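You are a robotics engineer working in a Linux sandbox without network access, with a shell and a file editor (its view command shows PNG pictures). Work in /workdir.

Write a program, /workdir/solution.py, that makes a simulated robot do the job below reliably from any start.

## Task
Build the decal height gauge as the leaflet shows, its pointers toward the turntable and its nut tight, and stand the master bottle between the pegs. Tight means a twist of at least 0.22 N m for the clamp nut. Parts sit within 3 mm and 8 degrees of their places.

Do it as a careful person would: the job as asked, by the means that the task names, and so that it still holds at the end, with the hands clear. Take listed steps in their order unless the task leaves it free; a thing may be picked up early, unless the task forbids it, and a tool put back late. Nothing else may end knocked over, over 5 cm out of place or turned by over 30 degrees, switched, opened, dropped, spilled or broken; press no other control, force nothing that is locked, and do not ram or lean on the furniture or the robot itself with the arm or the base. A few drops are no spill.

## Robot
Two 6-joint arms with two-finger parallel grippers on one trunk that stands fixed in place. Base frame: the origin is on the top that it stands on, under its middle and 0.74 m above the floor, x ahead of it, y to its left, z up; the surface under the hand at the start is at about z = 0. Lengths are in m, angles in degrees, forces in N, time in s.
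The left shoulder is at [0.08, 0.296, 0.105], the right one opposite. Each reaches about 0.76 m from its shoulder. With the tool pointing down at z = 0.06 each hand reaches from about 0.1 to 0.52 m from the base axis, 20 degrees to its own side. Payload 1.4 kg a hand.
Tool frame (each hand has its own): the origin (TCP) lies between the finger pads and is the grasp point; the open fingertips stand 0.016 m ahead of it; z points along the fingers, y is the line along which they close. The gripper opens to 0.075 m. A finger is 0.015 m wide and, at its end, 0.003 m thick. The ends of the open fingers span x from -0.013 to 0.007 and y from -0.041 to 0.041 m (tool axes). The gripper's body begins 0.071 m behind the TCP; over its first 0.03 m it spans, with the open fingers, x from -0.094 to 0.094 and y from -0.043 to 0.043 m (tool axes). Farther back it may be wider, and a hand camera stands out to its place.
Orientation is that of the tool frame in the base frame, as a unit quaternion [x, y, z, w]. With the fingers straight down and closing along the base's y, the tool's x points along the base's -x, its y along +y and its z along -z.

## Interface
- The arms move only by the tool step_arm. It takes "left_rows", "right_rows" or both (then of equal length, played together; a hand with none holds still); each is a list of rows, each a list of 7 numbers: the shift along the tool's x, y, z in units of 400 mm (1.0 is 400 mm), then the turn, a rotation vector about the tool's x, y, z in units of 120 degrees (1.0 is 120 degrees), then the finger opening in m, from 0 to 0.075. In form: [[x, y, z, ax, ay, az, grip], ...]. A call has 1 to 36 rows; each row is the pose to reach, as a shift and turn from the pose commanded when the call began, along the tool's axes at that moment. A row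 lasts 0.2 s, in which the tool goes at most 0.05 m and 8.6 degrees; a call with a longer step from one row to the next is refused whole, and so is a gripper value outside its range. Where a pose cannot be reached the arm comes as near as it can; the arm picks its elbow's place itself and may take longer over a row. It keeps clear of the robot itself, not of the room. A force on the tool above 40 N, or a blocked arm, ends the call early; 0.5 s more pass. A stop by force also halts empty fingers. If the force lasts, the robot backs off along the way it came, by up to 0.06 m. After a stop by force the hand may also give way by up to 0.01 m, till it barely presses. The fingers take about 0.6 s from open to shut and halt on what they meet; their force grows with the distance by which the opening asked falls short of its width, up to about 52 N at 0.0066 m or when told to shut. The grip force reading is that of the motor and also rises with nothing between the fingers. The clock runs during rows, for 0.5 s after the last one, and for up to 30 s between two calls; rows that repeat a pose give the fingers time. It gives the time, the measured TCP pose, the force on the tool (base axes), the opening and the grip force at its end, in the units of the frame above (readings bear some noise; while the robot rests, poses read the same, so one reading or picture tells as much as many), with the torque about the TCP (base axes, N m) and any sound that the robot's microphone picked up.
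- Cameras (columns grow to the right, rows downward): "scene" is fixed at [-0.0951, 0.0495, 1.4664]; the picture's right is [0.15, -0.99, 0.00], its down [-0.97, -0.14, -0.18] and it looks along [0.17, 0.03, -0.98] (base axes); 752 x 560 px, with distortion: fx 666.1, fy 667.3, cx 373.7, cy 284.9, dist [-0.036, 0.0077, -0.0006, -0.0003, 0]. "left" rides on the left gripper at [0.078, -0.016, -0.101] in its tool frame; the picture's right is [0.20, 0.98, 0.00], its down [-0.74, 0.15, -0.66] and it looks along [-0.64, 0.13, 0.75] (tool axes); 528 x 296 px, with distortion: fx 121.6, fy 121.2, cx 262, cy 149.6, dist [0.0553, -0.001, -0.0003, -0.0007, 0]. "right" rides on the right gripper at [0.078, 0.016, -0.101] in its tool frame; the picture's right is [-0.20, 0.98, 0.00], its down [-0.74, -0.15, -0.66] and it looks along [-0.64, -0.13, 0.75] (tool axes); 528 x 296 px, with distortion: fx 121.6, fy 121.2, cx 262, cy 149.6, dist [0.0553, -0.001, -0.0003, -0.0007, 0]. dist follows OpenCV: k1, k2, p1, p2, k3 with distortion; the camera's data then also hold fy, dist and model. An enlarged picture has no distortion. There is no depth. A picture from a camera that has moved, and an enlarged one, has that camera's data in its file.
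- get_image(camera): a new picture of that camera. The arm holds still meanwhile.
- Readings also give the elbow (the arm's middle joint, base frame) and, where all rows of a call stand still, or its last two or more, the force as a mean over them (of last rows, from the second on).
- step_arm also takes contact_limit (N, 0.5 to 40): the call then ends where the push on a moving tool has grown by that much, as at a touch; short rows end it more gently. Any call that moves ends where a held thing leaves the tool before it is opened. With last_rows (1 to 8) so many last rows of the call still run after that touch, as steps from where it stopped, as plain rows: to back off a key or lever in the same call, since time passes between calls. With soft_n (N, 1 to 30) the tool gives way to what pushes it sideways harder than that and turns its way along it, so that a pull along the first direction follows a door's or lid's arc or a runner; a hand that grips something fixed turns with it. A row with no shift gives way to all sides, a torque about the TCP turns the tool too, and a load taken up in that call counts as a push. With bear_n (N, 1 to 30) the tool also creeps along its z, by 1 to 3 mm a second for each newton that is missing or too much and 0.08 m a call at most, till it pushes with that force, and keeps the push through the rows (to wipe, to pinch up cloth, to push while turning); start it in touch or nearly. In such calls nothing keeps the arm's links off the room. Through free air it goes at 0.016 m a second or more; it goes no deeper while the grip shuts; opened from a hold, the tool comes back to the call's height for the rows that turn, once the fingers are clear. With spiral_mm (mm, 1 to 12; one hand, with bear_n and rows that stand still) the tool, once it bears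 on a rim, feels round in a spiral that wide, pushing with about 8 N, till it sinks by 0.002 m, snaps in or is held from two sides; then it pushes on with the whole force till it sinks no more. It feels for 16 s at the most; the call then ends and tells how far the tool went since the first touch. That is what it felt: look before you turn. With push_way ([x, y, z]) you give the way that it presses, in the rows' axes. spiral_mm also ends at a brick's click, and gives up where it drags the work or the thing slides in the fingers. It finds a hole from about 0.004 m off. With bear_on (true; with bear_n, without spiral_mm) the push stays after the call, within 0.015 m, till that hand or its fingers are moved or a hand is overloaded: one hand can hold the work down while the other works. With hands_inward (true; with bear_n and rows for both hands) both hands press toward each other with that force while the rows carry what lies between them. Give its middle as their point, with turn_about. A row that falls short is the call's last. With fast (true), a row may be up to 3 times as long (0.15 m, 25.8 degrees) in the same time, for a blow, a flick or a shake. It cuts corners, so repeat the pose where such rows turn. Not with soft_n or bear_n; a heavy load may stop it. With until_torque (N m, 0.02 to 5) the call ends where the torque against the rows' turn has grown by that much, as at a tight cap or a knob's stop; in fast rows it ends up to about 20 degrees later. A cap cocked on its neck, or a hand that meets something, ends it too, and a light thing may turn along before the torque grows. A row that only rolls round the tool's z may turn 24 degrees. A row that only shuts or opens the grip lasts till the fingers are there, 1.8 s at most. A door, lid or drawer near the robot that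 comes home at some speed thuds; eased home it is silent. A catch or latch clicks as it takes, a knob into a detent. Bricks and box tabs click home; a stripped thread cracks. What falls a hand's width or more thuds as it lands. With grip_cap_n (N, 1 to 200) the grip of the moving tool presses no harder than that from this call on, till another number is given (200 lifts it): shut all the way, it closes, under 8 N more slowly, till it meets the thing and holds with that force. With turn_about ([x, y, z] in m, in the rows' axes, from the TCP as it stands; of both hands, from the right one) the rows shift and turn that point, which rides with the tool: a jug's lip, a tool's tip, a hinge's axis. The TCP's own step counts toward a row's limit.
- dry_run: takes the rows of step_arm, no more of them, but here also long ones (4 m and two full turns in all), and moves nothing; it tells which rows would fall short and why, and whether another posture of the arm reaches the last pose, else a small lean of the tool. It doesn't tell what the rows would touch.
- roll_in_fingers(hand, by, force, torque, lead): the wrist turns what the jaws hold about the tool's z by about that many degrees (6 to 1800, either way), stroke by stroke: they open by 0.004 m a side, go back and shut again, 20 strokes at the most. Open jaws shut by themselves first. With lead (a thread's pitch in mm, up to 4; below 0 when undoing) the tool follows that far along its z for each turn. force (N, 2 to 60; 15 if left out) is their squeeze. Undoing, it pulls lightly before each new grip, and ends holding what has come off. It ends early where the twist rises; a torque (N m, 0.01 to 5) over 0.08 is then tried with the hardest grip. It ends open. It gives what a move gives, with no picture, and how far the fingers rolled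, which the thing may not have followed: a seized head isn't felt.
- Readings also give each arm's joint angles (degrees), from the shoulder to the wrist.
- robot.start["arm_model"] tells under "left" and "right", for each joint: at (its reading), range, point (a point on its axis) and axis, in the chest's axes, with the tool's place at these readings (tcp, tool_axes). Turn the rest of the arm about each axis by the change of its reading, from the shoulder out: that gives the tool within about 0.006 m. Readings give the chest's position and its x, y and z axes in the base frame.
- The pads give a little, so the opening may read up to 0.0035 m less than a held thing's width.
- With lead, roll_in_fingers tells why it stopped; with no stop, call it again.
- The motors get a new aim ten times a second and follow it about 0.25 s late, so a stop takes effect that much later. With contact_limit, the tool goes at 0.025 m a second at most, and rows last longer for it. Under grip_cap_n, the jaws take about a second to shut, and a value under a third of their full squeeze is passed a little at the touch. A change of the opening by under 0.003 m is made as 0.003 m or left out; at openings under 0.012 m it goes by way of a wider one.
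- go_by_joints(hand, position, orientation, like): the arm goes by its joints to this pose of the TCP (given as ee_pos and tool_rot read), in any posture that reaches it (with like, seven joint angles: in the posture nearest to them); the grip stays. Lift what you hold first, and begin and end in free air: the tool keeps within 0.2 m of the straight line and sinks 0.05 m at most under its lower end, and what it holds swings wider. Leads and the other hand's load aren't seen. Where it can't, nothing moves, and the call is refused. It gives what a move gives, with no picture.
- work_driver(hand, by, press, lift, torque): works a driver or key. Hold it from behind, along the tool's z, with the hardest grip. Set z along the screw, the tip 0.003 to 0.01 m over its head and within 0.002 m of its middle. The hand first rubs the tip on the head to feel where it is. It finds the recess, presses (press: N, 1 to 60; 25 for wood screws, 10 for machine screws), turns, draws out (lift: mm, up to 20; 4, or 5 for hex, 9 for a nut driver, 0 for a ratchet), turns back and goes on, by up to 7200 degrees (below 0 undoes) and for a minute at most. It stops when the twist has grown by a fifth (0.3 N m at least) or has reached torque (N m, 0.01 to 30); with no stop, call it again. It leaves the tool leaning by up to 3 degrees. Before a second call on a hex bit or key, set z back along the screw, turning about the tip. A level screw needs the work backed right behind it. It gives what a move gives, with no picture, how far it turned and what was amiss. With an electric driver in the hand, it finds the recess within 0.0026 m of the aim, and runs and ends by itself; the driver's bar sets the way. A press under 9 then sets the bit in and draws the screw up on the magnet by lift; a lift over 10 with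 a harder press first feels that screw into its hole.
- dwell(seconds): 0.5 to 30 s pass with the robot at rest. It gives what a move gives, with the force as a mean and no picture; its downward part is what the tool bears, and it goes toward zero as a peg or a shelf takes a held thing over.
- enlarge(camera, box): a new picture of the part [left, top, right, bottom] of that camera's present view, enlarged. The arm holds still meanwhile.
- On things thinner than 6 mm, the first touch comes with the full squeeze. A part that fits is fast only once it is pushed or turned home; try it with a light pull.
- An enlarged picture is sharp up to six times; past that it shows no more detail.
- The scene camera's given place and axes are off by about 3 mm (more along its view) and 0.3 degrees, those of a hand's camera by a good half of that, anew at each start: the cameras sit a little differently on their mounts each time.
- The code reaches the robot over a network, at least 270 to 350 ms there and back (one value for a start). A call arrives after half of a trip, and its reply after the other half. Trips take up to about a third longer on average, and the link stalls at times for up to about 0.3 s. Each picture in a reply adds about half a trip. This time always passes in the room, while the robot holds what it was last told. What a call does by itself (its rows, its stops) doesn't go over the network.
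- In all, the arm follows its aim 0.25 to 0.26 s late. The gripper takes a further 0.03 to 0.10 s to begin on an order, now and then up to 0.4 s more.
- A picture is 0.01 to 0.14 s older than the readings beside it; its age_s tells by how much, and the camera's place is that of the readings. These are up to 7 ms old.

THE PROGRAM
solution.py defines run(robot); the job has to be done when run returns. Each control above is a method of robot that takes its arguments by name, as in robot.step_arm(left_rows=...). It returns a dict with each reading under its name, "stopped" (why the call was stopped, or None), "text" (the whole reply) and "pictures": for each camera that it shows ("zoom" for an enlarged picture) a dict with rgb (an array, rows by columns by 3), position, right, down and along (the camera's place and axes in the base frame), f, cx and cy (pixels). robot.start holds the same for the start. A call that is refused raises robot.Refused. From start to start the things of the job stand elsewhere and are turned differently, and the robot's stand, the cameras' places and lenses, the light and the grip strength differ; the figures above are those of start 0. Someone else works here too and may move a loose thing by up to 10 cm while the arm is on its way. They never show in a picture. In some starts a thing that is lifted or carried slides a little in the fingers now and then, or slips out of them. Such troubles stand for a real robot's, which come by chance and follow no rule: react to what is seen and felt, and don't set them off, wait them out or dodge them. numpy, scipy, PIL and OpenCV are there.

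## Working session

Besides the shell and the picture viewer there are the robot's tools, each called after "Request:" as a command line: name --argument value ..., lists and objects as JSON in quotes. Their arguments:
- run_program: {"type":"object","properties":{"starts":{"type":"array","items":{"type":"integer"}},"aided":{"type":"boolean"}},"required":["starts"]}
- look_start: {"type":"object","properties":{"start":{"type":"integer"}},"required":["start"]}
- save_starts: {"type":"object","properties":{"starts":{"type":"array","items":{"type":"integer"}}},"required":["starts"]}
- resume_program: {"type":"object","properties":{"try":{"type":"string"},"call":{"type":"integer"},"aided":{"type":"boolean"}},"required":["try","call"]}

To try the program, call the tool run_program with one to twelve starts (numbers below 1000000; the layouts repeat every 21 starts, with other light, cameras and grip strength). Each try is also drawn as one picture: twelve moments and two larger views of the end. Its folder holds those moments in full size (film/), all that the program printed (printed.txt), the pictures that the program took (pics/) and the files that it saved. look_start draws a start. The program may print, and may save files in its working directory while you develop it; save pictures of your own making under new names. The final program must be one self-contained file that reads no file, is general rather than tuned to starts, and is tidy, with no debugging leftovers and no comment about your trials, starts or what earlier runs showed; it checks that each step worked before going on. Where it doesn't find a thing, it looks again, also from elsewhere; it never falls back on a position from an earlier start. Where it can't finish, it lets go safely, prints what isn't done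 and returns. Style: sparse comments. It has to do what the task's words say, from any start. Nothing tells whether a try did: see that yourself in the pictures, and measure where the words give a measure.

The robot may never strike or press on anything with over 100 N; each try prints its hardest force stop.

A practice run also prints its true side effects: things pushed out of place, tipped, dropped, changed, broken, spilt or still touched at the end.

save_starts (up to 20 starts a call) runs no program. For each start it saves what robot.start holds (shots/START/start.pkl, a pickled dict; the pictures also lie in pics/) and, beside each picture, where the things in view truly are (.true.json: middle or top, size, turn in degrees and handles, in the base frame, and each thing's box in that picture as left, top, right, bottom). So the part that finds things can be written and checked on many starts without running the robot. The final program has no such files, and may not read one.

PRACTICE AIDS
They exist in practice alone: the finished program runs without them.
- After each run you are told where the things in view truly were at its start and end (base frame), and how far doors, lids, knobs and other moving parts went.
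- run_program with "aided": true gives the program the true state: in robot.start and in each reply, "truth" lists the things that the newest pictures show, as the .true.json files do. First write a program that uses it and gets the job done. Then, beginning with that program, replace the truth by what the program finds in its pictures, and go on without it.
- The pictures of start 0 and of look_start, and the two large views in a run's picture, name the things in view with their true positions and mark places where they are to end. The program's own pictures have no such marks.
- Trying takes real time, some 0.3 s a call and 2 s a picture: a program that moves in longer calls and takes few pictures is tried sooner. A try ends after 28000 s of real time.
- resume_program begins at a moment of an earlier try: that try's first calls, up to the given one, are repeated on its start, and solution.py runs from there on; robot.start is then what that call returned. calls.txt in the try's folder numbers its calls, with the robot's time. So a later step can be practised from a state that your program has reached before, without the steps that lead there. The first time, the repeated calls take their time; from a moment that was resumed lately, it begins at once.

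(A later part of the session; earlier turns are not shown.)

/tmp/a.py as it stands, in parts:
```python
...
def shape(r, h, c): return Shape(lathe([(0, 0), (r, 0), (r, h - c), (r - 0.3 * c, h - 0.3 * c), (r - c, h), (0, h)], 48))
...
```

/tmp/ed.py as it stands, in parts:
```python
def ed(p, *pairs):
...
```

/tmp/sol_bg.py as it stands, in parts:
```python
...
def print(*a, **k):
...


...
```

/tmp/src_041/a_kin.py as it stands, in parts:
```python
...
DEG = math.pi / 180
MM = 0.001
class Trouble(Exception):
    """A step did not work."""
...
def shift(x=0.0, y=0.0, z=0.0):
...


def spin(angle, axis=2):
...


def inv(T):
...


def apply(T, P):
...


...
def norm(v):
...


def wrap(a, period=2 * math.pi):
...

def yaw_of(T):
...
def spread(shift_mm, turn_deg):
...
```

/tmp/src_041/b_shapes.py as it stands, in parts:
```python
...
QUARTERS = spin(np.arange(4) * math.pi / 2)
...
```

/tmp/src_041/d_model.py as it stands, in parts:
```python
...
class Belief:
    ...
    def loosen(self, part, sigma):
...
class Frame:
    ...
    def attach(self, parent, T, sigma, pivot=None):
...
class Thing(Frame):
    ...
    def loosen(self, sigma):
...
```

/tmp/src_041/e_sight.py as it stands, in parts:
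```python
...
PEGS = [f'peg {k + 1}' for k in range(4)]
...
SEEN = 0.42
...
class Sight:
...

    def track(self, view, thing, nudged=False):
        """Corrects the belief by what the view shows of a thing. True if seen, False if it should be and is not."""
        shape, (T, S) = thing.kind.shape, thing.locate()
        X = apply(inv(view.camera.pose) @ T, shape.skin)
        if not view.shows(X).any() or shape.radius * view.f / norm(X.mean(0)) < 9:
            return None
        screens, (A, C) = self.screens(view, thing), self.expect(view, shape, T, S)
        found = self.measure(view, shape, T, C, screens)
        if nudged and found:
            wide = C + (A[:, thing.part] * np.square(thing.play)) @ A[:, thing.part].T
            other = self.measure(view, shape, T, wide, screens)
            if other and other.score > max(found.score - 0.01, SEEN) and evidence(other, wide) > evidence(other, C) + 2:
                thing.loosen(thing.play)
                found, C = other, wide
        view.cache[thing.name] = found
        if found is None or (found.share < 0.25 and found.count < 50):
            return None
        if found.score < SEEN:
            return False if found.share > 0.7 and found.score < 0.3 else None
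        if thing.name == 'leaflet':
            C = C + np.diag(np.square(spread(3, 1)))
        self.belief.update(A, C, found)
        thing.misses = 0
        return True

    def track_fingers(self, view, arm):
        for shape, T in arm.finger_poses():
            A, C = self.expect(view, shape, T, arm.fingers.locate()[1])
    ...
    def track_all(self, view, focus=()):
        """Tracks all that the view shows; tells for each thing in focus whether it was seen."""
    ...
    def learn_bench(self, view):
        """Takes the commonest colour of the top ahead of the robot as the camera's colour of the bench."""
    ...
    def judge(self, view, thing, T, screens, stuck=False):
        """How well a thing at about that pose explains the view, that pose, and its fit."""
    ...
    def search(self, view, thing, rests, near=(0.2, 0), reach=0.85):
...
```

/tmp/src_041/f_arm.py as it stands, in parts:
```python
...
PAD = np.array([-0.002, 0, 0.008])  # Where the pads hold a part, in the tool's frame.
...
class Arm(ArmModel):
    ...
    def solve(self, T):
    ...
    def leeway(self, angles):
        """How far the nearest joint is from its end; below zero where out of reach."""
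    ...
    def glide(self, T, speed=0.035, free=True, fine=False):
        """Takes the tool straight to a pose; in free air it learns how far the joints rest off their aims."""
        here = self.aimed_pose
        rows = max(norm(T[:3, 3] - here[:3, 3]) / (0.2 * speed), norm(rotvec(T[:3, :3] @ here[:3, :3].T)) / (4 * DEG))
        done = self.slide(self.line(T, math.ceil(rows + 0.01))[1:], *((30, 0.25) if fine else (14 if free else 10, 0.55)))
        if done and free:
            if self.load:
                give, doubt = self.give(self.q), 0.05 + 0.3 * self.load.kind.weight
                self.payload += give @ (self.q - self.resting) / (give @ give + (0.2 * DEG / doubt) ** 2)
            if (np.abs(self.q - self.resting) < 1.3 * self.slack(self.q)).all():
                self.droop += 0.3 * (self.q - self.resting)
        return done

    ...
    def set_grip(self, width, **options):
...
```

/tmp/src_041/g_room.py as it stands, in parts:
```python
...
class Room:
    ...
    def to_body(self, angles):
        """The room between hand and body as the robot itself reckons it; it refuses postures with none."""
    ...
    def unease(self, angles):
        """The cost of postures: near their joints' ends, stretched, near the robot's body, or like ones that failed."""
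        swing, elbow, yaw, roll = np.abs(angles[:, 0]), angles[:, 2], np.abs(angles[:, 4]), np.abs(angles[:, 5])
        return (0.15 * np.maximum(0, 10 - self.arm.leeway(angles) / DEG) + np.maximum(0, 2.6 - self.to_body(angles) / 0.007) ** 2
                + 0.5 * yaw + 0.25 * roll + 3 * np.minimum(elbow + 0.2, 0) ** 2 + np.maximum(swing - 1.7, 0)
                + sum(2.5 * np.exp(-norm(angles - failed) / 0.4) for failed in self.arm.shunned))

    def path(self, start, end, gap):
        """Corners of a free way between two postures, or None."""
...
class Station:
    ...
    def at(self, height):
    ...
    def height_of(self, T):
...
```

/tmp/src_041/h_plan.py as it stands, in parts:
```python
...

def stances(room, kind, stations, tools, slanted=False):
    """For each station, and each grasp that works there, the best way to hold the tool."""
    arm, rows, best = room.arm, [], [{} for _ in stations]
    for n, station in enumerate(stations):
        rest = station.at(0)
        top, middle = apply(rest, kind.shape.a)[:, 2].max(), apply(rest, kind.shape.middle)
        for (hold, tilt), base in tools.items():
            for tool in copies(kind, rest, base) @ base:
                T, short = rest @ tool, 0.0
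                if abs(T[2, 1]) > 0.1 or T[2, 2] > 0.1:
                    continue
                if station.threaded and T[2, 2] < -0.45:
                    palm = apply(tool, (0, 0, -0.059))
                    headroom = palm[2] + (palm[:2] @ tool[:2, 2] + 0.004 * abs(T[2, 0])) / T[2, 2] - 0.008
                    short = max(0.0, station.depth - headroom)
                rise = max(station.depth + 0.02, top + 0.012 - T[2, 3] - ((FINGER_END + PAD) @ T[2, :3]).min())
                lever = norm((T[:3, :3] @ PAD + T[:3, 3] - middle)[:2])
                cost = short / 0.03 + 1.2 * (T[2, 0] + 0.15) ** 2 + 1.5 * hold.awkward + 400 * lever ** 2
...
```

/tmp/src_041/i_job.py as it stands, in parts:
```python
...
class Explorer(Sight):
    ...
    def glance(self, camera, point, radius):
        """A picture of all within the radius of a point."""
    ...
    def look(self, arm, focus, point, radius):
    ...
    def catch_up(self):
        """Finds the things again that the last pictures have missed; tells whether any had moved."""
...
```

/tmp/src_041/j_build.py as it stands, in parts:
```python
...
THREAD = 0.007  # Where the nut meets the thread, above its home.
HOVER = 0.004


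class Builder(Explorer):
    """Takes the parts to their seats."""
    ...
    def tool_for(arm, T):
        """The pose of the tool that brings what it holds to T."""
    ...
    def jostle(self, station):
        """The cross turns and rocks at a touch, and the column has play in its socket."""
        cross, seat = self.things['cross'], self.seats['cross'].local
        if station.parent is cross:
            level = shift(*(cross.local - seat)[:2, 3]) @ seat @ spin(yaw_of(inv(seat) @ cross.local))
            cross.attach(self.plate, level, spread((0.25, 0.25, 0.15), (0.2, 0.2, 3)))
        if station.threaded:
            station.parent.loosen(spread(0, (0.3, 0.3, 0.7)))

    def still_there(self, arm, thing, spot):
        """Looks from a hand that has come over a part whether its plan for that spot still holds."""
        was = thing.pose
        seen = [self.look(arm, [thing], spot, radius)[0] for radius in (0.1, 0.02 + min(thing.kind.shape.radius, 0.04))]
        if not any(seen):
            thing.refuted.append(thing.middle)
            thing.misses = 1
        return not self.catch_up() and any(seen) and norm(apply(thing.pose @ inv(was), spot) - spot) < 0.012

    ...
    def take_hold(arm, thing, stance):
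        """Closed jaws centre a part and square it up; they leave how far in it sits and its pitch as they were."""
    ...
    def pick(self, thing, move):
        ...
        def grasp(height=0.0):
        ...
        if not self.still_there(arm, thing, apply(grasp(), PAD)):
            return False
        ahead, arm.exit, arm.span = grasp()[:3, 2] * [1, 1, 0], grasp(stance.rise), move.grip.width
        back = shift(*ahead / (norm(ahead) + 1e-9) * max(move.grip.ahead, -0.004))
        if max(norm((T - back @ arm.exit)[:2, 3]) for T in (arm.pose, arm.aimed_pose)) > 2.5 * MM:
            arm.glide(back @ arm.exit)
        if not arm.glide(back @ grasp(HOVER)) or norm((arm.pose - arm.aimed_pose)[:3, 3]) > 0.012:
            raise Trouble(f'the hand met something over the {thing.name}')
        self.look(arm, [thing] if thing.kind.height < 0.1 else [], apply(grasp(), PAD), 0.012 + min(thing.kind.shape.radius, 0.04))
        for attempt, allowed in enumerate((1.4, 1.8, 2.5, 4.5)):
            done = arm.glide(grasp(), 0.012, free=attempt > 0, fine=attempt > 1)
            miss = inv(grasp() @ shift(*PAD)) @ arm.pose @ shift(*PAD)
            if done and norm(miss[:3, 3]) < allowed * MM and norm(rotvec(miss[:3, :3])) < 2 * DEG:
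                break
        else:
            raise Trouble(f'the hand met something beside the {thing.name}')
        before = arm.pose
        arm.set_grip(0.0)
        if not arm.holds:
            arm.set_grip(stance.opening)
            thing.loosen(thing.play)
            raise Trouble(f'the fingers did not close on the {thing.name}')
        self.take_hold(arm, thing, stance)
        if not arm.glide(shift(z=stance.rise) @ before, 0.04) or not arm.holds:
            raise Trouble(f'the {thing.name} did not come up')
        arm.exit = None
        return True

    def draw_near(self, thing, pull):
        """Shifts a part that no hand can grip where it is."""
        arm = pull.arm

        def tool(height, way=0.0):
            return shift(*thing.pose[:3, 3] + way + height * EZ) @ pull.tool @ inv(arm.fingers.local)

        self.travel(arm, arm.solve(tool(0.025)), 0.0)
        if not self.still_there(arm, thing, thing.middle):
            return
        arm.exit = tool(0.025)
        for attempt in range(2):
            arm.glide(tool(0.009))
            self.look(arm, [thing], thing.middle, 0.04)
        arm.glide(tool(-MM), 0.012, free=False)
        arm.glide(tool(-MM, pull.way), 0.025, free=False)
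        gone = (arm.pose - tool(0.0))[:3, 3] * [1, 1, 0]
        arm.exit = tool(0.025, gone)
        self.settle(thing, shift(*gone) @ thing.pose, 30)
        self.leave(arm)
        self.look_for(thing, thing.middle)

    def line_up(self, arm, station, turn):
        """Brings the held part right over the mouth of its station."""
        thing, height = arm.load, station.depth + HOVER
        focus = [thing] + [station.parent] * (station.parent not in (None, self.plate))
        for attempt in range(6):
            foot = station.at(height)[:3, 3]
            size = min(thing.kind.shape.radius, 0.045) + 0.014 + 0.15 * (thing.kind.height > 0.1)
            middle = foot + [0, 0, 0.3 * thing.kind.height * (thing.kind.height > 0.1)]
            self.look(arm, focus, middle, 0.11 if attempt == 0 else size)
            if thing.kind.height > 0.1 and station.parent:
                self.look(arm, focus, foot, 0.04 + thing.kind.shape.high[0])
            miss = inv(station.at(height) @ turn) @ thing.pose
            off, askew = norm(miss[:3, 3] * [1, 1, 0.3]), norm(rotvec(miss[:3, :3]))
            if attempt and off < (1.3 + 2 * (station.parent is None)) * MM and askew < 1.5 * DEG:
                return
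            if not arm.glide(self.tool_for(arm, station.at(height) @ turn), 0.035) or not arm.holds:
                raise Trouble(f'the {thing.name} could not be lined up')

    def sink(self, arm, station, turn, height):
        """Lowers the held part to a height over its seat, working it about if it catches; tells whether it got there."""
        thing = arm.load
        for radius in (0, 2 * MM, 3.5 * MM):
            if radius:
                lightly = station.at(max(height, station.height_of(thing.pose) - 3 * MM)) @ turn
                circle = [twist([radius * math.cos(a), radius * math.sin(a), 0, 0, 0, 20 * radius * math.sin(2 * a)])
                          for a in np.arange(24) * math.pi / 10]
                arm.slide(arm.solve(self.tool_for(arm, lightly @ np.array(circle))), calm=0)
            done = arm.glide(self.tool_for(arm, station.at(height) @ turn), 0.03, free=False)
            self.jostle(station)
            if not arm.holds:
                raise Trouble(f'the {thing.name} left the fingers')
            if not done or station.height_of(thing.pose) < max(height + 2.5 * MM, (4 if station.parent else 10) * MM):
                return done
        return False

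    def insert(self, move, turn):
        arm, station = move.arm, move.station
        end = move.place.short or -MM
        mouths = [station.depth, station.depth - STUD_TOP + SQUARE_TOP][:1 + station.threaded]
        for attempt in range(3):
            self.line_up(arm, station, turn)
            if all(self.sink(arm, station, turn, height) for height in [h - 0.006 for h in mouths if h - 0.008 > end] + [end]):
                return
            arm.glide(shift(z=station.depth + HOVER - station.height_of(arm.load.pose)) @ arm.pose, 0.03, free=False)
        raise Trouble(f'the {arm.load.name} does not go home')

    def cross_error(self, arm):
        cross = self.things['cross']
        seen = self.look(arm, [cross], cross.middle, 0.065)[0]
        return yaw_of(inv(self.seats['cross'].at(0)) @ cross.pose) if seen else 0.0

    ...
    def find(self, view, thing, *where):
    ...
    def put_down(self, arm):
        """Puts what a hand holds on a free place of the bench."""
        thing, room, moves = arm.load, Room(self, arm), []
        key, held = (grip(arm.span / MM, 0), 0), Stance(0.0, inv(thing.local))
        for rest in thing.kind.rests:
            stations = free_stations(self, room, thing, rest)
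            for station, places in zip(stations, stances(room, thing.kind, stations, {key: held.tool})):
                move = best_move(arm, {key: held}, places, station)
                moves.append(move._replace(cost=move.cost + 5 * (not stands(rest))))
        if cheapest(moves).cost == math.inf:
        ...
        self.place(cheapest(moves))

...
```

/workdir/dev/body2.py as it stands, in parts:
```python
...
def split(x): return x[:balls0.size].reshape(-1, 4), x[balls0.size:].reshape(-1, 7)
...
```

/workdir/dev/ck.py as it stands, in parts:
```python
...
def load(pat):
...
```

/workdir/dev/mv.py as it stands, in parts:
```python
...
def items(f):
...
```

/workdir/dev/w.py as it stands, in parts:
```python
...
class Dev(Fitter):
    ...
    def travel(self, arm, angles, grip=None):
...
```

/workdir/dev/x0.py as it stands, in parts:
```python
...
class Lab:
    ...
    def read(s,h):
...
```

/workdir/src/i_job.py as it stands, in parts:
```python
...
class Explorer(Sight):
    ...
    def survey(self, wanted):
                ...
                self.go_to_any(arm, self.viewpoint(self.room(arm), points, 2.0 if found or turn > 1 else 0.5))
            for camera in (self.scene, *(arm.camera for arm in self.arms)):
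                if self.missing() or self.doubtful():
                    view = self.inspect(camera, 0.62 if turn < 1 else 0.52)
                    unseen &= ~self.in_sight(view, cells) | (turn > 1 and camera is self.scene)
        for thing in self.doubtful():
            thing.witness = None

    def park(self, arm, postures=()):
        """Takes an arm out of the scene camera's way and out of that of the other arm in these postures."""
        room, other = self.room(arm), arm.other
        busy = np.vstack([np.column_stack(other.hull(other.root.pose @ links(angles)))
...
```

```bash
cd /workdir; cp -r src /tmp/src_042; cat > /tmp/e1.py <<'E'
import sys; sys.path.insert(0,'/tmp')
from ed import ed
ed('e_sight.py', "found.share > 0.7 and found.score < 0.3 else None", "found.share > 0.7 and found.score < (0.36 if nudged else 0.3) else None")
ed('f_arm.py', """                self.payload += give @ (self.q - self.resting) / (give @ give + (0.2 * DEG / doubt) ** 2)
""", """                more = give @ (self.q - self.resting) / (give @ give + (0.2 * DEG / doubt) ** 2)
                self.payload = max(self.payload + more, 0.5 * self.load.kind.weight - 0.2)
""")
ed('g_room.py', """        return (0.15 * np.maximum(0, 10 - self.arm.leeway(angles) / DEG) + np.maximum(0, 2.6 - self.to_body(angles) / 0.007) ** 2
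                + 0.5 * yaw""", """        room = self.to_body(angles) / MM
        return (0.15 * np.maximum(0, 10 - self.arm.leeway(angles) / DEG) + np.maximum(0, 2.6 - room / 7) ** 2
                + 0.08 * np.maximum(0, 35 - room) + 0.5 * yaw""",
 """ + 0.25 * roll + 3 * np.minimum(elbow + 0.2, 0) ** 2 + np.maximum(swing - 1.7, 0)
                + sum(""", """ + 0.25 * roll + 3 * np.minimum(elbow + 0.2, 0) ** 2
                + np.maximum(swing - 1.7, 0) + sum(""")
ed('h_plan.py', "def stances(room, kind, stations, tools, slanted=False):", "def stances(room, kind, stations, tools, slanted=False, uneven=0.1):",
 "if abs(T[2, 1]) > 0.1 or T[2, 2] > 0.1:", "if abs(T[2, 1]) > uneven or T[2, 2] > 0.1:")
ed('i_job.py', """        for camera in (self.scene, *(arm.camera for arm in self.arms)):
            X = apply(inv(camera.pose), thing.trace)
            if camera is self.scene or norm(X) < min(0.45, 1.6 * X[2]):
                view = self.glance(camera, thing.trace, 0.13 + thing.kind.shape.radius)
                self.track_all(view)
                if camera.bench is None:
                    self.learn_bench(view)
                if camera.bench is not None and self.find(view, thing, 0.6, near[:2], 0.14):
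                    return
""", """        hands = [arm.camera for arm in self.arms]
        for camera, reach in [*zip(hands, (0.03, 0.03)), *zip((self.scene, *hands), (0.14, 0.14, 0.14))]:
            X = apply(inv(camera.pose), thing.trace)
            if camera is self.scene or norm(X) < min(0.17 + 2 * reach, 1.6 * X[2]):
                view = self.glance(camera, thing.trace, reach - 0.01 + thing.kind.shape.radius)
                self.track_all(view)
                if camera.bench is None:
                    self.learn_bench(view)
                if camera.bench is not None and self.find(view, thing, 0.6, near[:2], reach):
                    return
""")
ed('j_build.py', "HOVER = 0.004\n", """HOVER = 0.004
SLIPS = np.array([shift(*PAD + [x * MM, 0, z * MM]) @ spin(pitch * DEG, 1) @ shift(*-PAD)
                  for x in (0, -7, 7) for z in (0, -7, 7) for pitch in range(-30, 31, 10)])
""",
 '''    def still_there(self, arm, thing, spot):''', '''    def track(self, view, thing, nudged=False):
        """A part that is not seen as believed may have slipped in the fingers or, the cross, turned on its spindle."""
        seen, found = super().track(view, thing, nudged), view.cache.get(thing.name)
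        held = nudged and any(thing is arm.load for arm in self.arms) and view.f * thing.kind.shape.radius > 4.5
        if seen or not found or found.share < 0.5 or not (held or thing.name == 'cross' and thing.placed):
            return seen
        tries = SLIPS @ thing.local if held else self.seats['cross'].local @ spin(np.arange(-45, 45, 5) * DEG)
        screens = self.screens(view, thing)
        scores = [self.judge(view, thing, thing.parent.pose @ local, screens, True).score for local in tries]
        if max(scores) < max(found.score + 0.12, SEEN):
            return seen
        if held:
            thing.attach(thing.parent, tries[np.argmax(scores)], spread((3, 0.2, 3), (0.4, 4, 0.4)), PAD)
        else:
            self.turn_cross(max(tries[np.argmax(scores)] @ QUARTERS, key=lambda local: self.pegs_show(view, local)))
        return super().track(view, thing, nudged)

    def turn_cross(self, local):
        self.things['cross'].attach(self.plate, local, spread((0.25, 0.25, 0.15), (0.2, 0.2, 3)))

    def pegs_show(self, view, local):
        """How well the pegs that are fitted bear out a turn of the cross."""
        self.turn_cross(local)
        return sum(self.judge(view, peg, peg.pose, self.screens(view, peg), True).score
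                   for peg in map(self.things.get, PEGS) if peg.placed)

    def still_there(self, arm, thing, spot):''',
 """            level = shift(*(cross.local - seat)[:2, 3]) @ seat @ spin(yaw_of(inv(seat) @ cross.local))
            cross.attach(self.plate, level, spread((0.25, 0.25, 0.15), (0.2, 0.2, 3)))
""", """            self.turn_cross(shift(*(cross.local - seat)[:2, 3]) @ seat @ spin(yaw_of(inv(seat) @ cross.local)))
""",
 """        seen = [self.look(arm, [thing], spot, radius)[0] for radius in (0.1, 0.02 + min(thing.kind.shape.radius, 0.04))]
        if not any(seen):
            thing.refuted.append(thing.middle)
            thing.misses = 1
        return not self.catch_up() and any(seen) and norm(""", """        wide, close = (self.look(arm, [thing], spot, radius)[0] for radius in (0.1, 0.02 + min(thing.kind.shape.radius, 0.04)))
        seen = wide if close is None else close
        if not seen:
            thing.refuted.append(thing.middle)
            thing.misses = 1
        return not self.catch_up() and seen and norm(""",
 """        self.look(arm, [thing] if thing.kind.height < 0.1 else [], apply(grasp(), PAD), 0.012 + min(thing.kind.shape.radius, 0.04))
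""", """        focus = [thing] if thing.kind.height < 0.1 else []
        if False in self.look(arm, focus, apply(grasp(), PAD), 0.012 + min(thing.kind.shape.radius, 0.04)):
            thing.misses = 1
            raise Trouble(f'the {thing.name} is no longer under the hand')
""",
 """        arm.set_grip(0.0)
        if not arm.holds:
            arm.set_grip(stance.opening)
            thing.loosen(thing.play)
            raise Trouble(f'the fingers did not close on the {thing.name}')
        self.take_hold(arm, thing, stance)
        if not arm.glide(shift(z=stance.rise) @ before, 0.04) or not arm.holds:
            raise Trouble(f'the {thing.name} did not come up')
        arm.exit = None
        return True
""", """        arm.set_grip(0.0)
        wedged = np.trace(stance.slant) < 3.99 and 0.5 * MM < arm.gap - arm.span < 5 * MM
        if wedged:
            arm.span, stance = (arm.span + arm.gap) / 2, stance._replace(tool=stance.tool @ stance.slant)
        if not arm.holds:
            arm.set_grip(stance.opening)
            thing.loosen(thing.play)
            raise Trouble(f'the fingers did not close on the {thing.name}')
        self.take_hold(arm, thing, stance)
        if not arm.glide(shift(z=stance.rise) @ before, 0.04) or not arm.holds:
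            raise Trouble(f'the {thing.name} did not come up')
        arm.exit = None
        if wedged:
            thing.loosen(spread(1, 4))
            raise Trouble(f'the {thing.name} is held askew')
        return True
""",
 '''    def line_up(self, arm, station, turn):
        """Brings the held part right over the mouth of its station."""
        thing, height = arm.load, station.depth + HOVER
''', '''    def line_up(self, arm, station, turn, hover):
        """Brings the held part right over the mouth of its station."""
        thing, height = arm.load, station.depth + hover
''',
 """            self.look(arm, focus, middle, 0.11 if attempt == 0 else size)
""", """            seen = self.look(arm, focus, middle, 0.11 if attempt == 0 else size)[0]
            if attempt and seen is False and station.parent:
                raise Trouble(f'the {thing.name} has shifted in the fingers')
""",
 """            if not done or station.height_of(thing.pose) < max(height + 2.5 * MM, (4 if station.parent else 10) * MM):
                return done
        return False
""", """            if not done or station.height_of(thing.pose) < max(height + 2.5 * MM, (4 if station.parent else 10) * MM):
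                return done
        return not station.threaded and station.height_of(thing.pose) < 0.45 * station.depth
""",
 """        for attempt in range(3):
            self.line_up(arm, station, turn)
""", """        for hover in HOVER * np.array([1, 2, 3]):
            self.line_up(arm, station, turn, hover)
""",
 "station.depth + HOVER - station.height_of(arm.load.pose)", "station.depth + hover + HOVER - station.height_of(arm.load.pose)",
 "return yaw_of(inv(self.seats['cross'].at(0)) @ cross.pose) if seen else 0.0", "return wrap(yaw_of(inv(self.seats['cross'].at(0)) @ cross.pose), math.pi / 2) if seen else 0.0",
 """        for attempt in range(2):
            error, seat = self.cross_error(arm), self.seats['cross'].at(0)
            if abs(error) < 2.2 * DEG:
                return
            arm.glide(seat @ spin(-error) @ inv(seat) @ arm.aimed_pose, 0.01, free=False)
            cross.attach(self.plate, cross.local @ spin(-error), spread((0.3, 0.3, 0.15), (0.2, 0.2, 2)))
""", """        for attempt in range(5):
            error, seat = np.clip(self.cross_error(arm), -15 * DEG, 15 * DEG), self.seats['cross'].at(0)
            if abs(error) < (2.2 if attempt < 2 else 4) * DEG:
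                return
            arm.glide(seat @ spin(-error) @ inv(seat) @ arm.aimed_pose, 0.01, free=False)
            self.turn_cross(cross.local @ spin(-error))
""",
 "stances(room, thing.kind, stations, {key: held.tool})", "stances(room, thing.kind, stations, {key: held.tool}, uneven=0.6)")
E
python /tmp/e1.py; python build.py dev/w.py; grep -n "def wrap" -A3 src/a_kin.py; cat /tmp/ed.py
```

```text
89:def wrap(a, period=2 * math.pi):
90-    return (a + period / 2) % period - period / 2
91-
92-
def ed(p, *pairs):
    p='/workdir/src/'+p if '/' not in p else p
    s=open(p).read()
    for a,b in zip(pairs[::2],pairs[1::2]):
        assert s.count(a)==1,(p,s.count(a),a)
        s=s.replace(a,b)
    open(p,'w').write(s)
```

```bash
cd /workdir; cat > /tmp/paystat.py <<'E'
import glob,re,sys,collections
import numpy as np
D=collections.defaultdict(list)
for f in sorted(glob.glob('runs/04[12]_start*/log.txt')):
    L=open(f).read().split('\n'); name=None; held=False
    for l in L:
        m=re.search(r' pick (.+?) (left|right) grip',l)
        if m: name,hand=m.groups(); held=False
        if 'held gap' in l: held=True; k=0
        if 'sink to' in l or '**' in l: held=False
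        if held and 'glide err' in l:
            D[re.sub(r'.* (spacer|pointer)',r'\1',name).rstrip(' 1234')].append(float(re.search(r'pay (\S+)',l).group(1)))
for k,v in D.items(): print(k,len(v),np.percentile(v,[0,2,10,50,90,100]).round(2))
E
python /tmp/paystat.py; awk '$1>=345 && $1<=402' runs/042_start2027/log.txt | cut -c1-190 | head -60
```

```text
bush 54 [0.1 0.2 0.2 0.2 0.2 0.3]
bearing 63 [0.2 0.2 0.2 0.2 0.4 0.5]
cross 52 [0.2 0.2 0.2 0.2 0.3 0.3]
peg 198 [0.1 0.1 0.1 0.2 0.2 0.3]
column 83 [1.1  1.49 1.7  2.   2.48 3.  ]
spacer 219 [0.  0.1 0.1 0.2 0.2 0.3]
pointer 289 [0.  0.1 0.1 0.2 0.2 0.3]
washer 55 [0.2 0.2 0.2 0.2 0.3 0.3]
nut 49 [0.1 0.1 0.2 0.2 0.2 0.3]
bottle 72 [3.6  3.8  3.91 4.2  4.89 5.2 ]
 345  633.9     see left z2.4 column 0.74/0.1 e=[1.9 0.1 0.6]y-2.0t0 fing [0.73, 0.9] 0.1s
 346  639.6    glide err [ 1.  -0.3 -1.2] 0.2 pay 0.0 droop [ 0.   0.3  0.1  0.1  0.  -0.1] F [-0.1, 0.4, -0.8]
 347  639.6     see left z3.2  fing [0.68, 0.85] 0.0s
 348  643.5    glide err [ 0.1 -0.4 -1.6] 0.2 pay 0.0 droop [ 0.   0.3  0.1  0.1  0.  -0.1] F [1.3, -6.1, 0.8]
 349  647.5    glide err [ 0.2  0.5 -1.3] 0.2 pay 0.0 droop [ 0.   0.2  0.2  0.1  0.  -0. ] F [0.8, -2.5, 0.1]
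 350  648.9   held gap 7.0 off [-1.2  0.   0.3] [-0.  -0.1 -0. ]
 351  653.9    glide err [  1.1  -0.8 -14. ] 2.3 pay 2.3 droop [ 0.   0.3 -0.   0.2  0.   0. ] F [2.1, -5.5, -1.6]
 352  659.0   travel left [-78.3  25.7  -2.6 -21.4  47.9  -1.6] 0.1s
 353  659.0     see left z1.3 column 0.71/0.1 e=[3.9 1.2 3.5]y-5.5t0  0.1s
 354  659.0     see left z1.3 column 0.69/0.1 e=[3.5 1.5 3.4]y-5.3t0  0.1s
 355  664.5    glide err [ 0.4  0.7 -0.8] 0.2 pay 2.4 droop [0.  0.3 0.  0.2 0.  0.1] F [-0.8, -0.1, -3.7]
 356  664.5     see left z1.3 column 0.74/0.1 e=[4.2 1.2 3. ]y-4.9t0  0.1s
 357  664.5     see left z1.3 column 0.74/0.1 e=[4.2 1.3 3. ]y-4.8t0  0.1s
 358  669.7    glide err [-0.6 -0.1  2.1] 0.3 pay 2.4 droop [ 0.   0.3 -0.   0.3  0.1  0.1] F [0.2, -0.5, -3.1]
 359  669.7     see left z1.3 column 0.74/0.1 e=[4.7 0.9 3. ]y-4.9t0  0.1s
 360  669.7     see left z1.3 column 0.74/0.1 e=[4.9 0.8 3. ]y-4.8t0  0.1s
 365  692.4   sink to 13.0: from [-1.1  0.4 25.1] [-0.1  0.2  0.3] got [-0.6 -1.9 19.3] [-0.6  0.6  0.4] False F [-0.8, 0.6, -2.6]
 367  695.8     see left z1.3 column 0.69/0.1 e=[ 6.1 -1.5  3.7]y-6.6t1  0.1s
 368  695.8     see left z1.3 column 0.71/0.1 e=[ 6.  -1.3  3.6]y-6.5t1  0.1s
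 369  701.0    glide err [-1.7 -0.6  1.1] 0.3 pay 2.3 droop [-0.   0.3 -0.   0.2  0.1  0.1] F [0.1, -0.3, -2.9]
 370  701.0     see left z1.3 column 0.71/0.1 e=[5.4 1.1 3. ]y-6.3t0  0.1s
 371  701.0     see left z1.3 column 0.72/0.1 e=[5.2 1.2 3. ]y-6.2t0  0.1s
 372  706.1    glide err [-0.7  0.2 -0.6] 0.3 pay 2.3 droop [-0.1  0.3  0.   0.2  0.   0.1] F [-0.2, -1.7, -2.4]
 373  706.1     see left z1.3 column 0.71/0.1 e=[5.3 1.7 3.3]y-6.2t0  0.1s
 374  706.1     see left z1.3 column 0.72/0.1 e=[5.1 1.7 3.3]y-6.2t0  0.1s
 375  711.2    glide err [-1.3 -0.6  1.6] 0.4 pay 2.3 droop [-0.1  0.2  0.   0.3  0.   0.1] F [0.1, -0.6, -1.6]
 376  711.2     see left z1.3 column 0.73/0.1 e=[4.6 0.2 3.5]y-6.2t0  0.1s
 377  711.2     see left z1.3 column 0.74/0.1 e=[4.5 0.2 3.6]y-6.2t0  0.1s
 378  716.4    glide err [-0.2  0.5  0. ] 0.1 pay 2.4 droop [-0.1  0.2  0.   0.3  0.1  0.1] F [-0.8, 0.2, -2.8]
 379  716.4     see left z1.3 column 0.71/0.1 e=[5.  1.4 3. ]y-5.9t0  0.1s
 380  716.4     see left z1.3 column 0.71/0.1 e=[4.9 1.4 3. ]y-5.9t0  0.1s
 385  739.1   sink to 13.0: from [ 0.6  0.3 23.1] [-0.  -0.   0.3] got [-1.9 -3.7 20.2] [-0.5  0.7  0.6] False F [0.3, -1.0, -2.8]
 387  742.5     see left z1.3 column 0.54/0.1 e=[ 7.8 -1.3  3.8]y-8.7t1  0.1s
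 388  742.5     see left z1.3 column 0.58/0.1 e=[ 7.7 -1.2  3.8]y-8.7t1  0.1s
 389  747.7    glide err [-0.9 -0.1  1.3] 0.5 pay 2.1 droop [-0.1  0.2  0.1  0.2  0.   0. ] F [-0.8, 2.8, -3.6]
 390  747.7     see left z1.3 column 0.61/0.1 e=[ 5.6 -0.7  4.1]y-8.3t1  0.1s
 391  747.7     see left z1.3 column 0.60/0.1 e=[ 5.6 -0.6  4. ]y-8.3t1  0.1s
 392  752.9    glide err [ 0.6  0.4 -0.6] 0.2 pay 2.1 droop [-0.1  0.2  0.2  0.2 -0.   0.1] F [0.8, -0.5, -2.5]
 393  752.9     see left z1.3 column 0.60/0.1 e=[6.9 0.6 3.2]y-9.2t1  0.1s
 394  752.9     see left z1.3 column 0.62/0.1 e=[6.8 0.5 3.2]y-9.2t1  0.1s
 399  775.7   sink to 13.0: from [ 0.7 -0.5 22.3] [-0.1 -0.2 -0. ] got [-1.3 -3.7 20.1] [-0.6  0.8  0.6] False F [0.2, 1.0, -2.8]
 400  779.1 **  the column does not go home
 402  789.0   travel left [-38.8 -20.   54.2 -33.6 -52.7  -0.6] 0.2s
```

```bash
cd /workdir; cat > /tmp/e2.py <<'E'
import sys; sys.path.insert(0,'/tmp')
from ed import ed
ed('j_build.py', """            if not arm.glide(self.tool_for(arm, station.at(height) @ turn), 0.035) or not arm.holds:
""", """            goal = self.tool_for(arm, station.at(height) @ turn)
            if askew > 10 * DEG or norm((goal - arm.pose)[:2, 3]) > 0.035:
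                arm.glide(shift(z=0.02) @ arm.aimed_pose)
                self.travel(arm, arm.solve(shift(z=0.02) @ goal))
            if not arm.glide(goal) or not arm.holds:
""")
E
python /tmp/e2.py; python build.py dev/w.py; echo '042_start2026/ck_0220*' > resume.txt; python -c "import solution"
```

```text
(no output)
```

Request:
resume_program --try "042_start2026" --call 220 --aided true

```text
start 2026: the program ran to its end; ended at 1614 s after 466 calls; force stops 0; side effects: none; picture: runs/043_start2026/film.png
truly, at the start (base frame, m): bronze bush middle [0.702, 0.286, 0.011], turned -4.0 degrees; thrust bearing middle [0.718, 0.213, 0.006], turned 130.0 degrees; turntable cross middle [0.604, 0.48, 0.007], turned -156.0 degrees; centring peg middle [0.768, 0.401, 0.014], turned 169.0 degrees; centring peg middle [0.663, 0.338, 0.017], turned -135.0 degrees; centring peg middle [0.631, 0.306, 0.017], turned -135.0 degrees; centring peg middle [0.599, 0.274, 0.017], turned -135.0 degrees; square column middle [0.48, 0.423, 0.01], turned 35.0 degrees; yellow spacer middle [0.207, 0.206, 0.008], turned 148.0 degrees; yellow pointer middle [0.164, 0.019, 0.006], turned 133.0 degrees; green spacer middle [0.476, 0.033, 0.014], turned 32.0 degrees; green pointer middle [0.182, -0.175, 0.006], turned 152.0 degrees; orange spacer middle [0.083, -0.063, 0.023], turned 31.0 degrees; orange pointer middle [0.249, 0.013, 0.006], turned 146.0 degrees; purple spacer middle [0.041, -0.092, 0.01], turned 34.0 degrees; purple pointer middle [0.137, -0.035, 0.006], turned 121.0 degrees
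truly, at the end (base frame, m): bronze bush middle [0.4, 0.194, 0.023], turned -19.0 degrees; thrust bearing middle [0.401, 0.194, 0.018], turned 130.0 degrees; centring peg middle [0.401, 0.236, 0.039], turned -148.0 degrees; centring peg middle [0.401, 0.151, 0.039], turned -152.0 degrees; centring peg middle [0.444, 0.193, 0.04], turned -149.0 degrees; square column middle [0.323, 0.118, 0.116], turned 46.0 degrees; yellow pointer middle [0.34, 0.135, 0.059], turned -134.0 degrees; green spacer middle [0.322, 0.117, 0.079], turned 32.0 degrees; green pointer middle [0.34, 0.135, 0.099], turned -134.0 degrees; orange spacer middle [0.324, 0.117, 0.128], turned -44.0 degrees; orange pointer middle [0.341, 0.135, 0.156], turned -135.0 degrees; purple pointer middle [0.341, 0.134, 0.188], turned -138.0 degrees; thick washer middle [0.324, 0.118, 0.198], turned -163.0 degrees; master bottle middle [0.404, 0.193, 0.141], turned -152.0 degrees; clamp nut middle [0.323, 0.118, 0.213], turned 52.0 degrees
the peg 2 is held askew
nut tightened; the motors read 0.57 N m
DONE
```

```bash
cd /workdir; awk '$1>=220 && $1<=275' runs/043_start2026/log.txt | grep -v "glide err" | cut -c1-190 | head -50; echo '042_start2026/ck_0729*' > resume.txt
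```

```text
 220  414.9 == peg 2
 221  414.9     see scene z2.8   0.0s
 222  414.9     see scene z2.8 plate 0.76/0.1  0.0s
 223  414.9     see scene z2.4   0.0s
 223  414.9   planned in 0.2s
 223  414.9  pick peg 2 left grip 0 tilt 61 slant 33 cost 7.1 short 0 
 225  421.8   travel left [  5.   64.9 -49.5  12.9  21.3 -43.7] 0.0s
 226  421.8     see left z1.6 peg 2 0.72/1.0 e=[-3.8  3.5  0.2]t0 fing [0.92, 0.87] 0.1s
 227  421.8     see left z4.6 peg 2 0.65/1.0 e=[-3.8  3.5  0.3]t0 fing [0.96, 0.94] 0.0s
 230  431.3     see left z6.0 peg 2 0.82/1.0 e=[-3.7  3.5  0.3]t0 fing [0.97, 0.95] 0.1s
 232  436.8   held gap 16.3 off [ 0.8 -0.   0.1] [-0.  0.  0.]
 233  441.6 **  the peg 2 is held askew
 234  447.3   travel left [-44.  -14.2  65.5 -24.7  -0.5 -30.8] 0.0s
 235  447.3     see left z1.4 plate 0.82/0.7; peg 2 0.64/1.0 e=[-1.1  0.4  0.5]t0  0.4s
 237  452.8     see left z5.5 plate 0.70/0.2; peg 2 0.53/1.0 e=[-2.3  2.4  0.9]t5  0.1s
 238  456.5   sink to -1.0: from [ 0.5 -0.4  6.9] [ 0.6  0.5 -0.1] got [0.7 0.2 1. ] [ 0.1 -0.2  0.1] True F [-1.8, -0.1, -0.6]
 240  457.7     see left z4.7 plate 0.75/0.2; peg 2 0.76/1.0 e=[-2.9  1.4  0. ]t0 fing [0.92, 0.91] 0.1s
 242  460.5     see scene z2.9 plate 0.80/0.7  0.1s
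 243  460.5     see scene z2.8 plate 0.82/0.4  0.0s
 244  460.5     see scene z2.4   0.0s
 244  460.5   planned in 1.0s
 244  460.5  pick peg 2 left grip 0 tilt 10 slant 0 cost 0.1 short 0 
 245  467.9   travel left [-48.2  18.4   6.5  52.4   1.2  -1.8] 0.1s
 246  467.9     see left z1.8 plate 0.84/0.5; peg 2 0.77/1.0 e=[-3.   1.5  0.1]t0 fing [0.77, 0.82] 0.4s
 247  467.9     see left z5.2 plate 0.69/0.1; peg 2 0.76/1.0 e=[-3.   1.5  0.1]t0 fing [0.8, 0.84] 0.0s
 250  477.9     see left z6.0 plate 0.65/0.1; peg 2 0.77/1.0 e=[-3.   1.5  0.1]t0 fing [0.72, 0.88] 0.1s
 252  483.2   held gap 12.3 off [ 0.1 -0.  -0.4] [ 0.   0.1 -0. ]
 254  491.2   travel left [-20.4   8.4  13.   56.4   0.7  -0.6] 0.1s
 255  491.2     see left z1.7 plate 0.85/0.7; cross 0.79/0.7 e=[-3.5  2.  -0.1]y-0.2t0; peg 2 0.81/0.7 e=[-2.7  1.8  0.5]t0  0.3s
 257  496.4     see left z6.0 plate 0.71/0.0; cross 0.69/0.5 e=[-3.5  2.  -0.1]y-0.2t0; peg 2 0.67/0.7 e=[-4.   1.6  0.3]t0  0.1s
 258  500.4   sink to 5.0: from [-0.3 -0.4 15.3] [-0.1  0.2 -0.1] got [0.6 0.  5.7] [-0. -0.  0.] True F [-0.7, 0.1, 0.0]
 259  503.8   sink to -1.0: from [0.6 0.  5.7] [-0. -0.  0.] got [ 0.2 -0.4 -0.1] [ 0.1 -0.2  0. ] True F [-2.1, 0.9, -1.2]
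 260  503.8     see left z3.3 plate 0.62/0.2; cross 0.76/0.6 e=[-2.5  2.  -0.1]y0.1t0  0.1s
 262  505.8     see left z4.9 plate 0.63/0.1; peg 2 0.92/0.9 e=[-3.5  1.5  0.4]t0 fing [0.75, 0.69] 0.1s
 264  508.3     see left z5.4 plate 0.64/0.1; peg 2 0.89/0.9 e=[-3.6  1.4  0.5]t0 fing [0.65, 0.64] 0.1s
 264  508.3 == peg 3
 265  508.3     see scene z2.9 plate 0.73/0.3  0.0s
 266  508.3     see scene z2.8 plate 0.70/0.3  0.0s
 267  508.3     see scene z2.4   0.0s
 267  508.3   planned in 0.2s
 267  508.3  pick peg 3 left grip 0 tilt 35 slant 0 cost 0.8 short 0 
 268  514.4   travel left [  0.3  43.7 -28.9  37.8   0.8   2. ] 0.0s
 269  514.4     see left z1.7 peg 3 0.84/0.8 e=[-3.2  2.9  0.1]t0 fing [0.83, 0.78] 0.1s
 270  514.4     see left z4.8 peg 3 0.87/0.8 e=[-3.2  2.9  0.1]t0 fing [0.82, 0.9] 0.0s
 272  520.3     see left z6.0 peg 3 0.73/0.8 e=[-3.1  2.9  0.1]t0 fing [0.81, 0.94] 0.1s
```

Request:
resume_program --try "042_start2026" --call 729 --aided true

```text
start 2026: the program ran to its end; ended at 2679 s after 626 calls; force stops 0; side effects: none; picture: runs/044_start2026/film.png
truly, at the start (base frame, m): bronze bush middle [0.702, 0.286, 0.011], turned -4.0 degrees; thrust bearing middle [0.718, 0.213, 0.006], turned 130.0 degrees; turntable cross middle [0.604, 0.48, 0.007], turned -156.0 degrees; centring peg middle [0.768, 0.401, 0.014], turned 169.0 degrees; centring peg middle [0.663, 0.338, 0.017], turned -135.0 degrees; centring peg middle [0.631, 0.306, 0.017], turned -135.0 degrees; centring peg middle [0.599, 0.274, 0.017], turned -135.0 degrees; square column middle [0.48, 0.423, 0.01], turned 35.0 degrees; yellow spacer middle [0.207, 0.206, 0.008], turned 148.0 degrees; yellow pointer middle [0.164, 0.019, 0.006],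 turned 133.0 degrees; green spacer middle [0.476, 0.033, 0.014], turned 32.0 degrees; green pointer middle [0.182, -0.175, 0.006], turned 152.0 degrees; orange spacer middle [0.083, -0.063, 0.023], turned 31.0 degrees; orange pointer middle [0.249, 0.013, 0.006], turned 146.0 degrees; purple spacer middle [0.041, -0.092, 0.01], turned 34.0 degrees; purple pointer middle [0.137, -0.035, 0.006], turned 121.0 degrees
truly, at the end (base frame, m): bronze bush middle [0.4, 0.194, 0.023], turned 14.0 degrees; thrust bearing middle [0.401, 0.194, 0.018], turned 164.0 degrees; turntable cross middle [0.4, 0.195, 0.03], turned -136.0 degrees; centring peg middle [0.4, 0.152, 0.039], turned 61.0 degrees; centring peg middle [0.358, 0.196, 0.039], turned -55.0 degrees; centring peg middle [0.444, 0.193, 0.04], turned -151.0 degrees; centring peg middle [0.401, 0.238, 0.039], turned -151.0 degrees; square column middle [0.323, 0.118, 0.116], turned 47.0 degrees; yellow pointer middle [0.34, 0.135, 0.059], turned -134.0 degrees; green spacer middle [0.323, 0.117, 0.079], turned 34.0 degrees; green pointer middle [0.34, 0.135, 0.099], turned -135.0 degrees; orange spacer middle [0.324, 0.118, 0.128], turned -43.0 degrees; orange pointer middle [0.341, 0.136, 0.156], turned -134.0 degrees; purple pointer middle [0.341, 0.134, 0.188], turned -138.0 degrees; thick washer middle [0.324, 0.118, 0.198], turned -162.0 degrees; master bottle middle [0.403, 0.193, 0.141], turned -154.0 degrees
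the right hand cannot reach that far
nut tightened; the motors read 0.54 N m
DONE
```

```bash
cd /workdir; rm resume.txt; grep -v "glide err" runs/044_start2026/log.txt | cut -c1-170 | head -75; cp -r src /tmp/src_044
```

```text
 729 1295.6 == peg 2
 730 1295.6     see scene z2.8 plate 0.80/0.4  0.4s
 731 1295.6     see scene z2.4   0.0s
 734 1310.3   travel left [107.8  25.4 -23.5  67.4 -27.4  84.6] 0.2s
 736 1315.9   travel right [  6.2  -4.7 -29.1  78.    2.7  71.9] 0.0s
 745 1315.9     see scene z2.6 plate 0.82/1.0  0.1s
 754 1315.9     see left z2.7   0.2s
 763 1315.9     see right z2.7   0.2s
 765 1341.6   travel left [-70.9  27.7 -13.3  59.9 -14.2  27.3] 0.1s
 766 1344.2   travel right [ -1.4 -20.1   3.7  74.2  15.   83.9] 0.0s
 775 1344.2     see scene z2.6 plate 0.80/1.0  0.1s
 784 1344.2     see left z2.7   0.4s
 793 1344.2     see right z2.7   0.3s
 794 1363.1   travel left [-34.  -19.7  24.8  55.6 -28.7  43.7] 0.0s
 795 1370.3   travel right [ 45.3 -20.5  23.7  76.5   7.2 -60.6] 0.0s
 804 1370.3     see scene z2.6 plate 0.77/0.5  0.1s
 813 1370.3     see left z2.7 plate 0.85/0.2  0.6s
 822 1370.3     see right z2.7 plate 0.80/0.6  0.6s
 823 1390.7   travel left [-87.8  -0.1 -15.6  79.5  -1.3 -21.6] 0.0s
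 824 1397.7   travel right [ 39.6   8.6 -25.   79.9  14.8  83.6] 0.2s
 833 1397.7     see scene z2.6 plate 0.83/1.0  0.1s
 842 1397.7     see left z2.7 plate 0.77/0.6  0.6s
 842 1397.7     found peg 2 [ 170.7 -107.6   -0. ] up 1.0 score 0.55
 851 1397.7     see right z2.7 peg 2 DROPPED; plate 0.87/1.0  0.6s
 853 1426.0   travel left [ 24.8  20.9 -24.7  50.3  28.2  66.4] 0.1s
 854 1432.3   travel right [ 47.4  -7.6  24.8  45.2  25.4 -57.1] 0.0s
 863 1432.3     see scene z2.6 plate 0.82/1.0  0.1s
 863 1432.3     found peg 2 [ 176.9 -111.9   -0. ] up 1.0 score 0.51
 872 1432.3     see left z2.7   0.3s
 881 1432.3     see right z2.7 plate 0.72/0.9  0.6s
 881 1432.3   planned in 0.7s
 882 1452.6   travel right [  0.3 -15.4 -14.4  40.8  -2.3   0.5] 0.0s
 882 1452.6  pick peg 2 left grip 0 tilt 10 slant 0 cost 0.1 short 0 
 883 1459.7   travel left [-75.6  36.3 -20.6  61.8   0.9   1.6] 0.1s
 884 1459.7     see left z1.8 peg 2 0.49/1.0 e=[-4.1  4.3  2.7]t90 fing [0.84, 0.72] 0.2s
 885 1459.7     see left z5.3 peg 2 0.26/1.0 e=[-4.2  4.4  2.7]t90 fing [0.82, 0.82] 0.0s
 886 1459.7     see left z5.1   0.0s
 886 1459.7     found peg 2 [178.1 -96.3   7. ] up 0.0 score 0.74
 887 1459.7     see scene z2.8 plate 0.81/0.4  0.1s
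 888 1459.7     see scene z2.8 plate 0.80/0.4  0.1s
 889 1459.7     see scene z2.4   0.0s
 889 1459.7   planned in 0.0s
 890 1469.4   travel left [ 37.3 -24.7  17.3  20.8   0.1   2.4] 0.0s
 890 1469.4  pick peg 2 right grip 0 tilt 47 slant 0 cost 4.2 short 0 
 891 1473.9   travel right [ 35.2 -35.1  64.2  30.7  36.1 -45.1] 0.0s
 892 1473.9     see right z1.7 plate 0.70/0.8; peg 2 0.39/1.0 e=[-0.9 15.7 10. ]t90 fing [0.82, 0.86] 0.4s
 893 1473.9     see right z4.8 plate 0.78/0.4; peg 2 0.65/1.0 e=[-0.9 15.6  9.9]t90 fing [0.94, 0.9] 0.1s
 895 1479.7     see right z6.0 plate 0.72/0.3; peg 2 0.60/0.9 e=[-0.9 15.7  9.9]t90 fing [0.96, 0.93] 0.1s
 897 1485.0   held gap 12.5 off [-0.6  0.  -0.1] [-0.  -0.2  0. ]
 899 1494.7   travel right [  71.2   50.5  -33.2   56.8  -41.6 -110. ] 0.1s
 900 1494.7     see right z1.9 plate 0.88/0.7; cross 0.71/0.8 e=[-2.4  3.9 -0.2]y0.2t0; peg 2 0.83/0.8 e=[-1.6  3.9  0.6]t1  0.3s
 902 1499.8     see right z6.0 plate 0.78/0.1; cross 0.59/0.4 e=[-2.4  3.9 -0.2]y0.2t0; peg 2 0.83/0.8 e=[-1.6  3.7  1. ]t1  0.1s
 903 1503.8   sink to 5.0: from [-0.   1.  15.2] [-0.  -0.1  0.2] got [-0.6 -0.7  4.6] [-0. -0. -0.] True F [-0.1, -1.7, -0.9]
 904 1507.2   sink to -1.0: from [-0.6 -0.7  4.6] [-0. -0. -0.] got [ 0.5 -0.7  0.8] [ 0.4 -0.2 -0.1] True F [-1.6, -4.7, -0.9]
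 905 1507.2     see right z2.9 plate 0.87/0.5; cross 0.69/0.8 e=[-1.5  3.9 -0.1]y0.2t0  0.2s
 905 1507.2 **  the right hand cannot reach that far
 907 1516.0   travel right [ 75.9  44.3 -14.8  73.4 -42.3 -68.8] 0.0s
 908 1516.0     see right z2.0 plate 0.80/0.6; peg 2 0.52/0.8 e=[-1.3  2.9  1.2]t0  0.3s
 910 1521.3     see right z6.0 plate 0.58/0.1; peg 2 0.74/0.8 e=[-1.1  2.6  1. ]t0  0.1s
 911 1525.0   sink to -1.0: from [1.  0.1 4. ] [-0.2 -0.2  0. ] got [1.4 0.4 1.6] [ 0.  -0.5  0.2] True F [-0.2, 0.9, 0.3]
 913 1526.4     see right z5.2 plate 0.54/0.1; peg 2 0.72/1.0 e=[-1.4  2.7  0.1]t0 fing [0.68, 0.71] 0.1s
 915 1528.9     see scene z2.9 plate 0.82/1.0  0.1s
 916 1528.9     see scene z2.8 plate 0.80/0.4  0.0s
 917 1528.9     see scene z2.4   0.0s
 917 1528.9   planned in 1.1s
 918 1538.0   travel right [ -1.4  -1.8 -37.5  81.8  -2.1   0.3] 0.0s
 918 1538.0  pick peg 2 left grip 0 tilt 10 slant 0 cost 0.1 short 0 
 919 1542.8   travel left [-48.8  18.2   7.   52.2   1.   -1.7] 0.0s
 920 1542.8     see left z1.9 plate 0.82/0.5; peg 2 0.77/1.0 e=[-1.4  2.7  0. ]t0 fing [0.77, 0.75] 0.3s
 921 1542.8     see left z5.3 plate 0.72/0.1; peg 2 0.73/1.0 e=[-1.4  2.7 -0. ]t0 fing [0.78, 0.85] 0.0s
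 923 1548.7     see left z6.0 plate 0.65/0.1; peg 2 0.78/1.0 e=[-1.4  2.7 -0.1]t0 fing [0.73, 0.88] 0.1s
 925 1554.1   held gap 12.5 off [-0.3 -0.  -0.1] [-0.  0.  0.]
 927 1561.8   travel left [-24.8  15.1   4.3  58.5   1.3  -4.9] 0.0s
 928 1561.8     see left z1.7 plate 0.87/0.7; cross 0.76/0.8 e=[-2.5  3.2 -0.2]y0.4t0; peg 2 0.62/0.7 e=[-1.3  3.3  0.1]t0  0.4s
 930 1567.0     see left z6.0 plate 0.90/0.1; cross 0.53/0.5 e=[-2.5  3.3 -0.2]y0.4t0; peg 2 0.66/0.7 e=[-2.4  3.2  0.5]t0  0.1s
```

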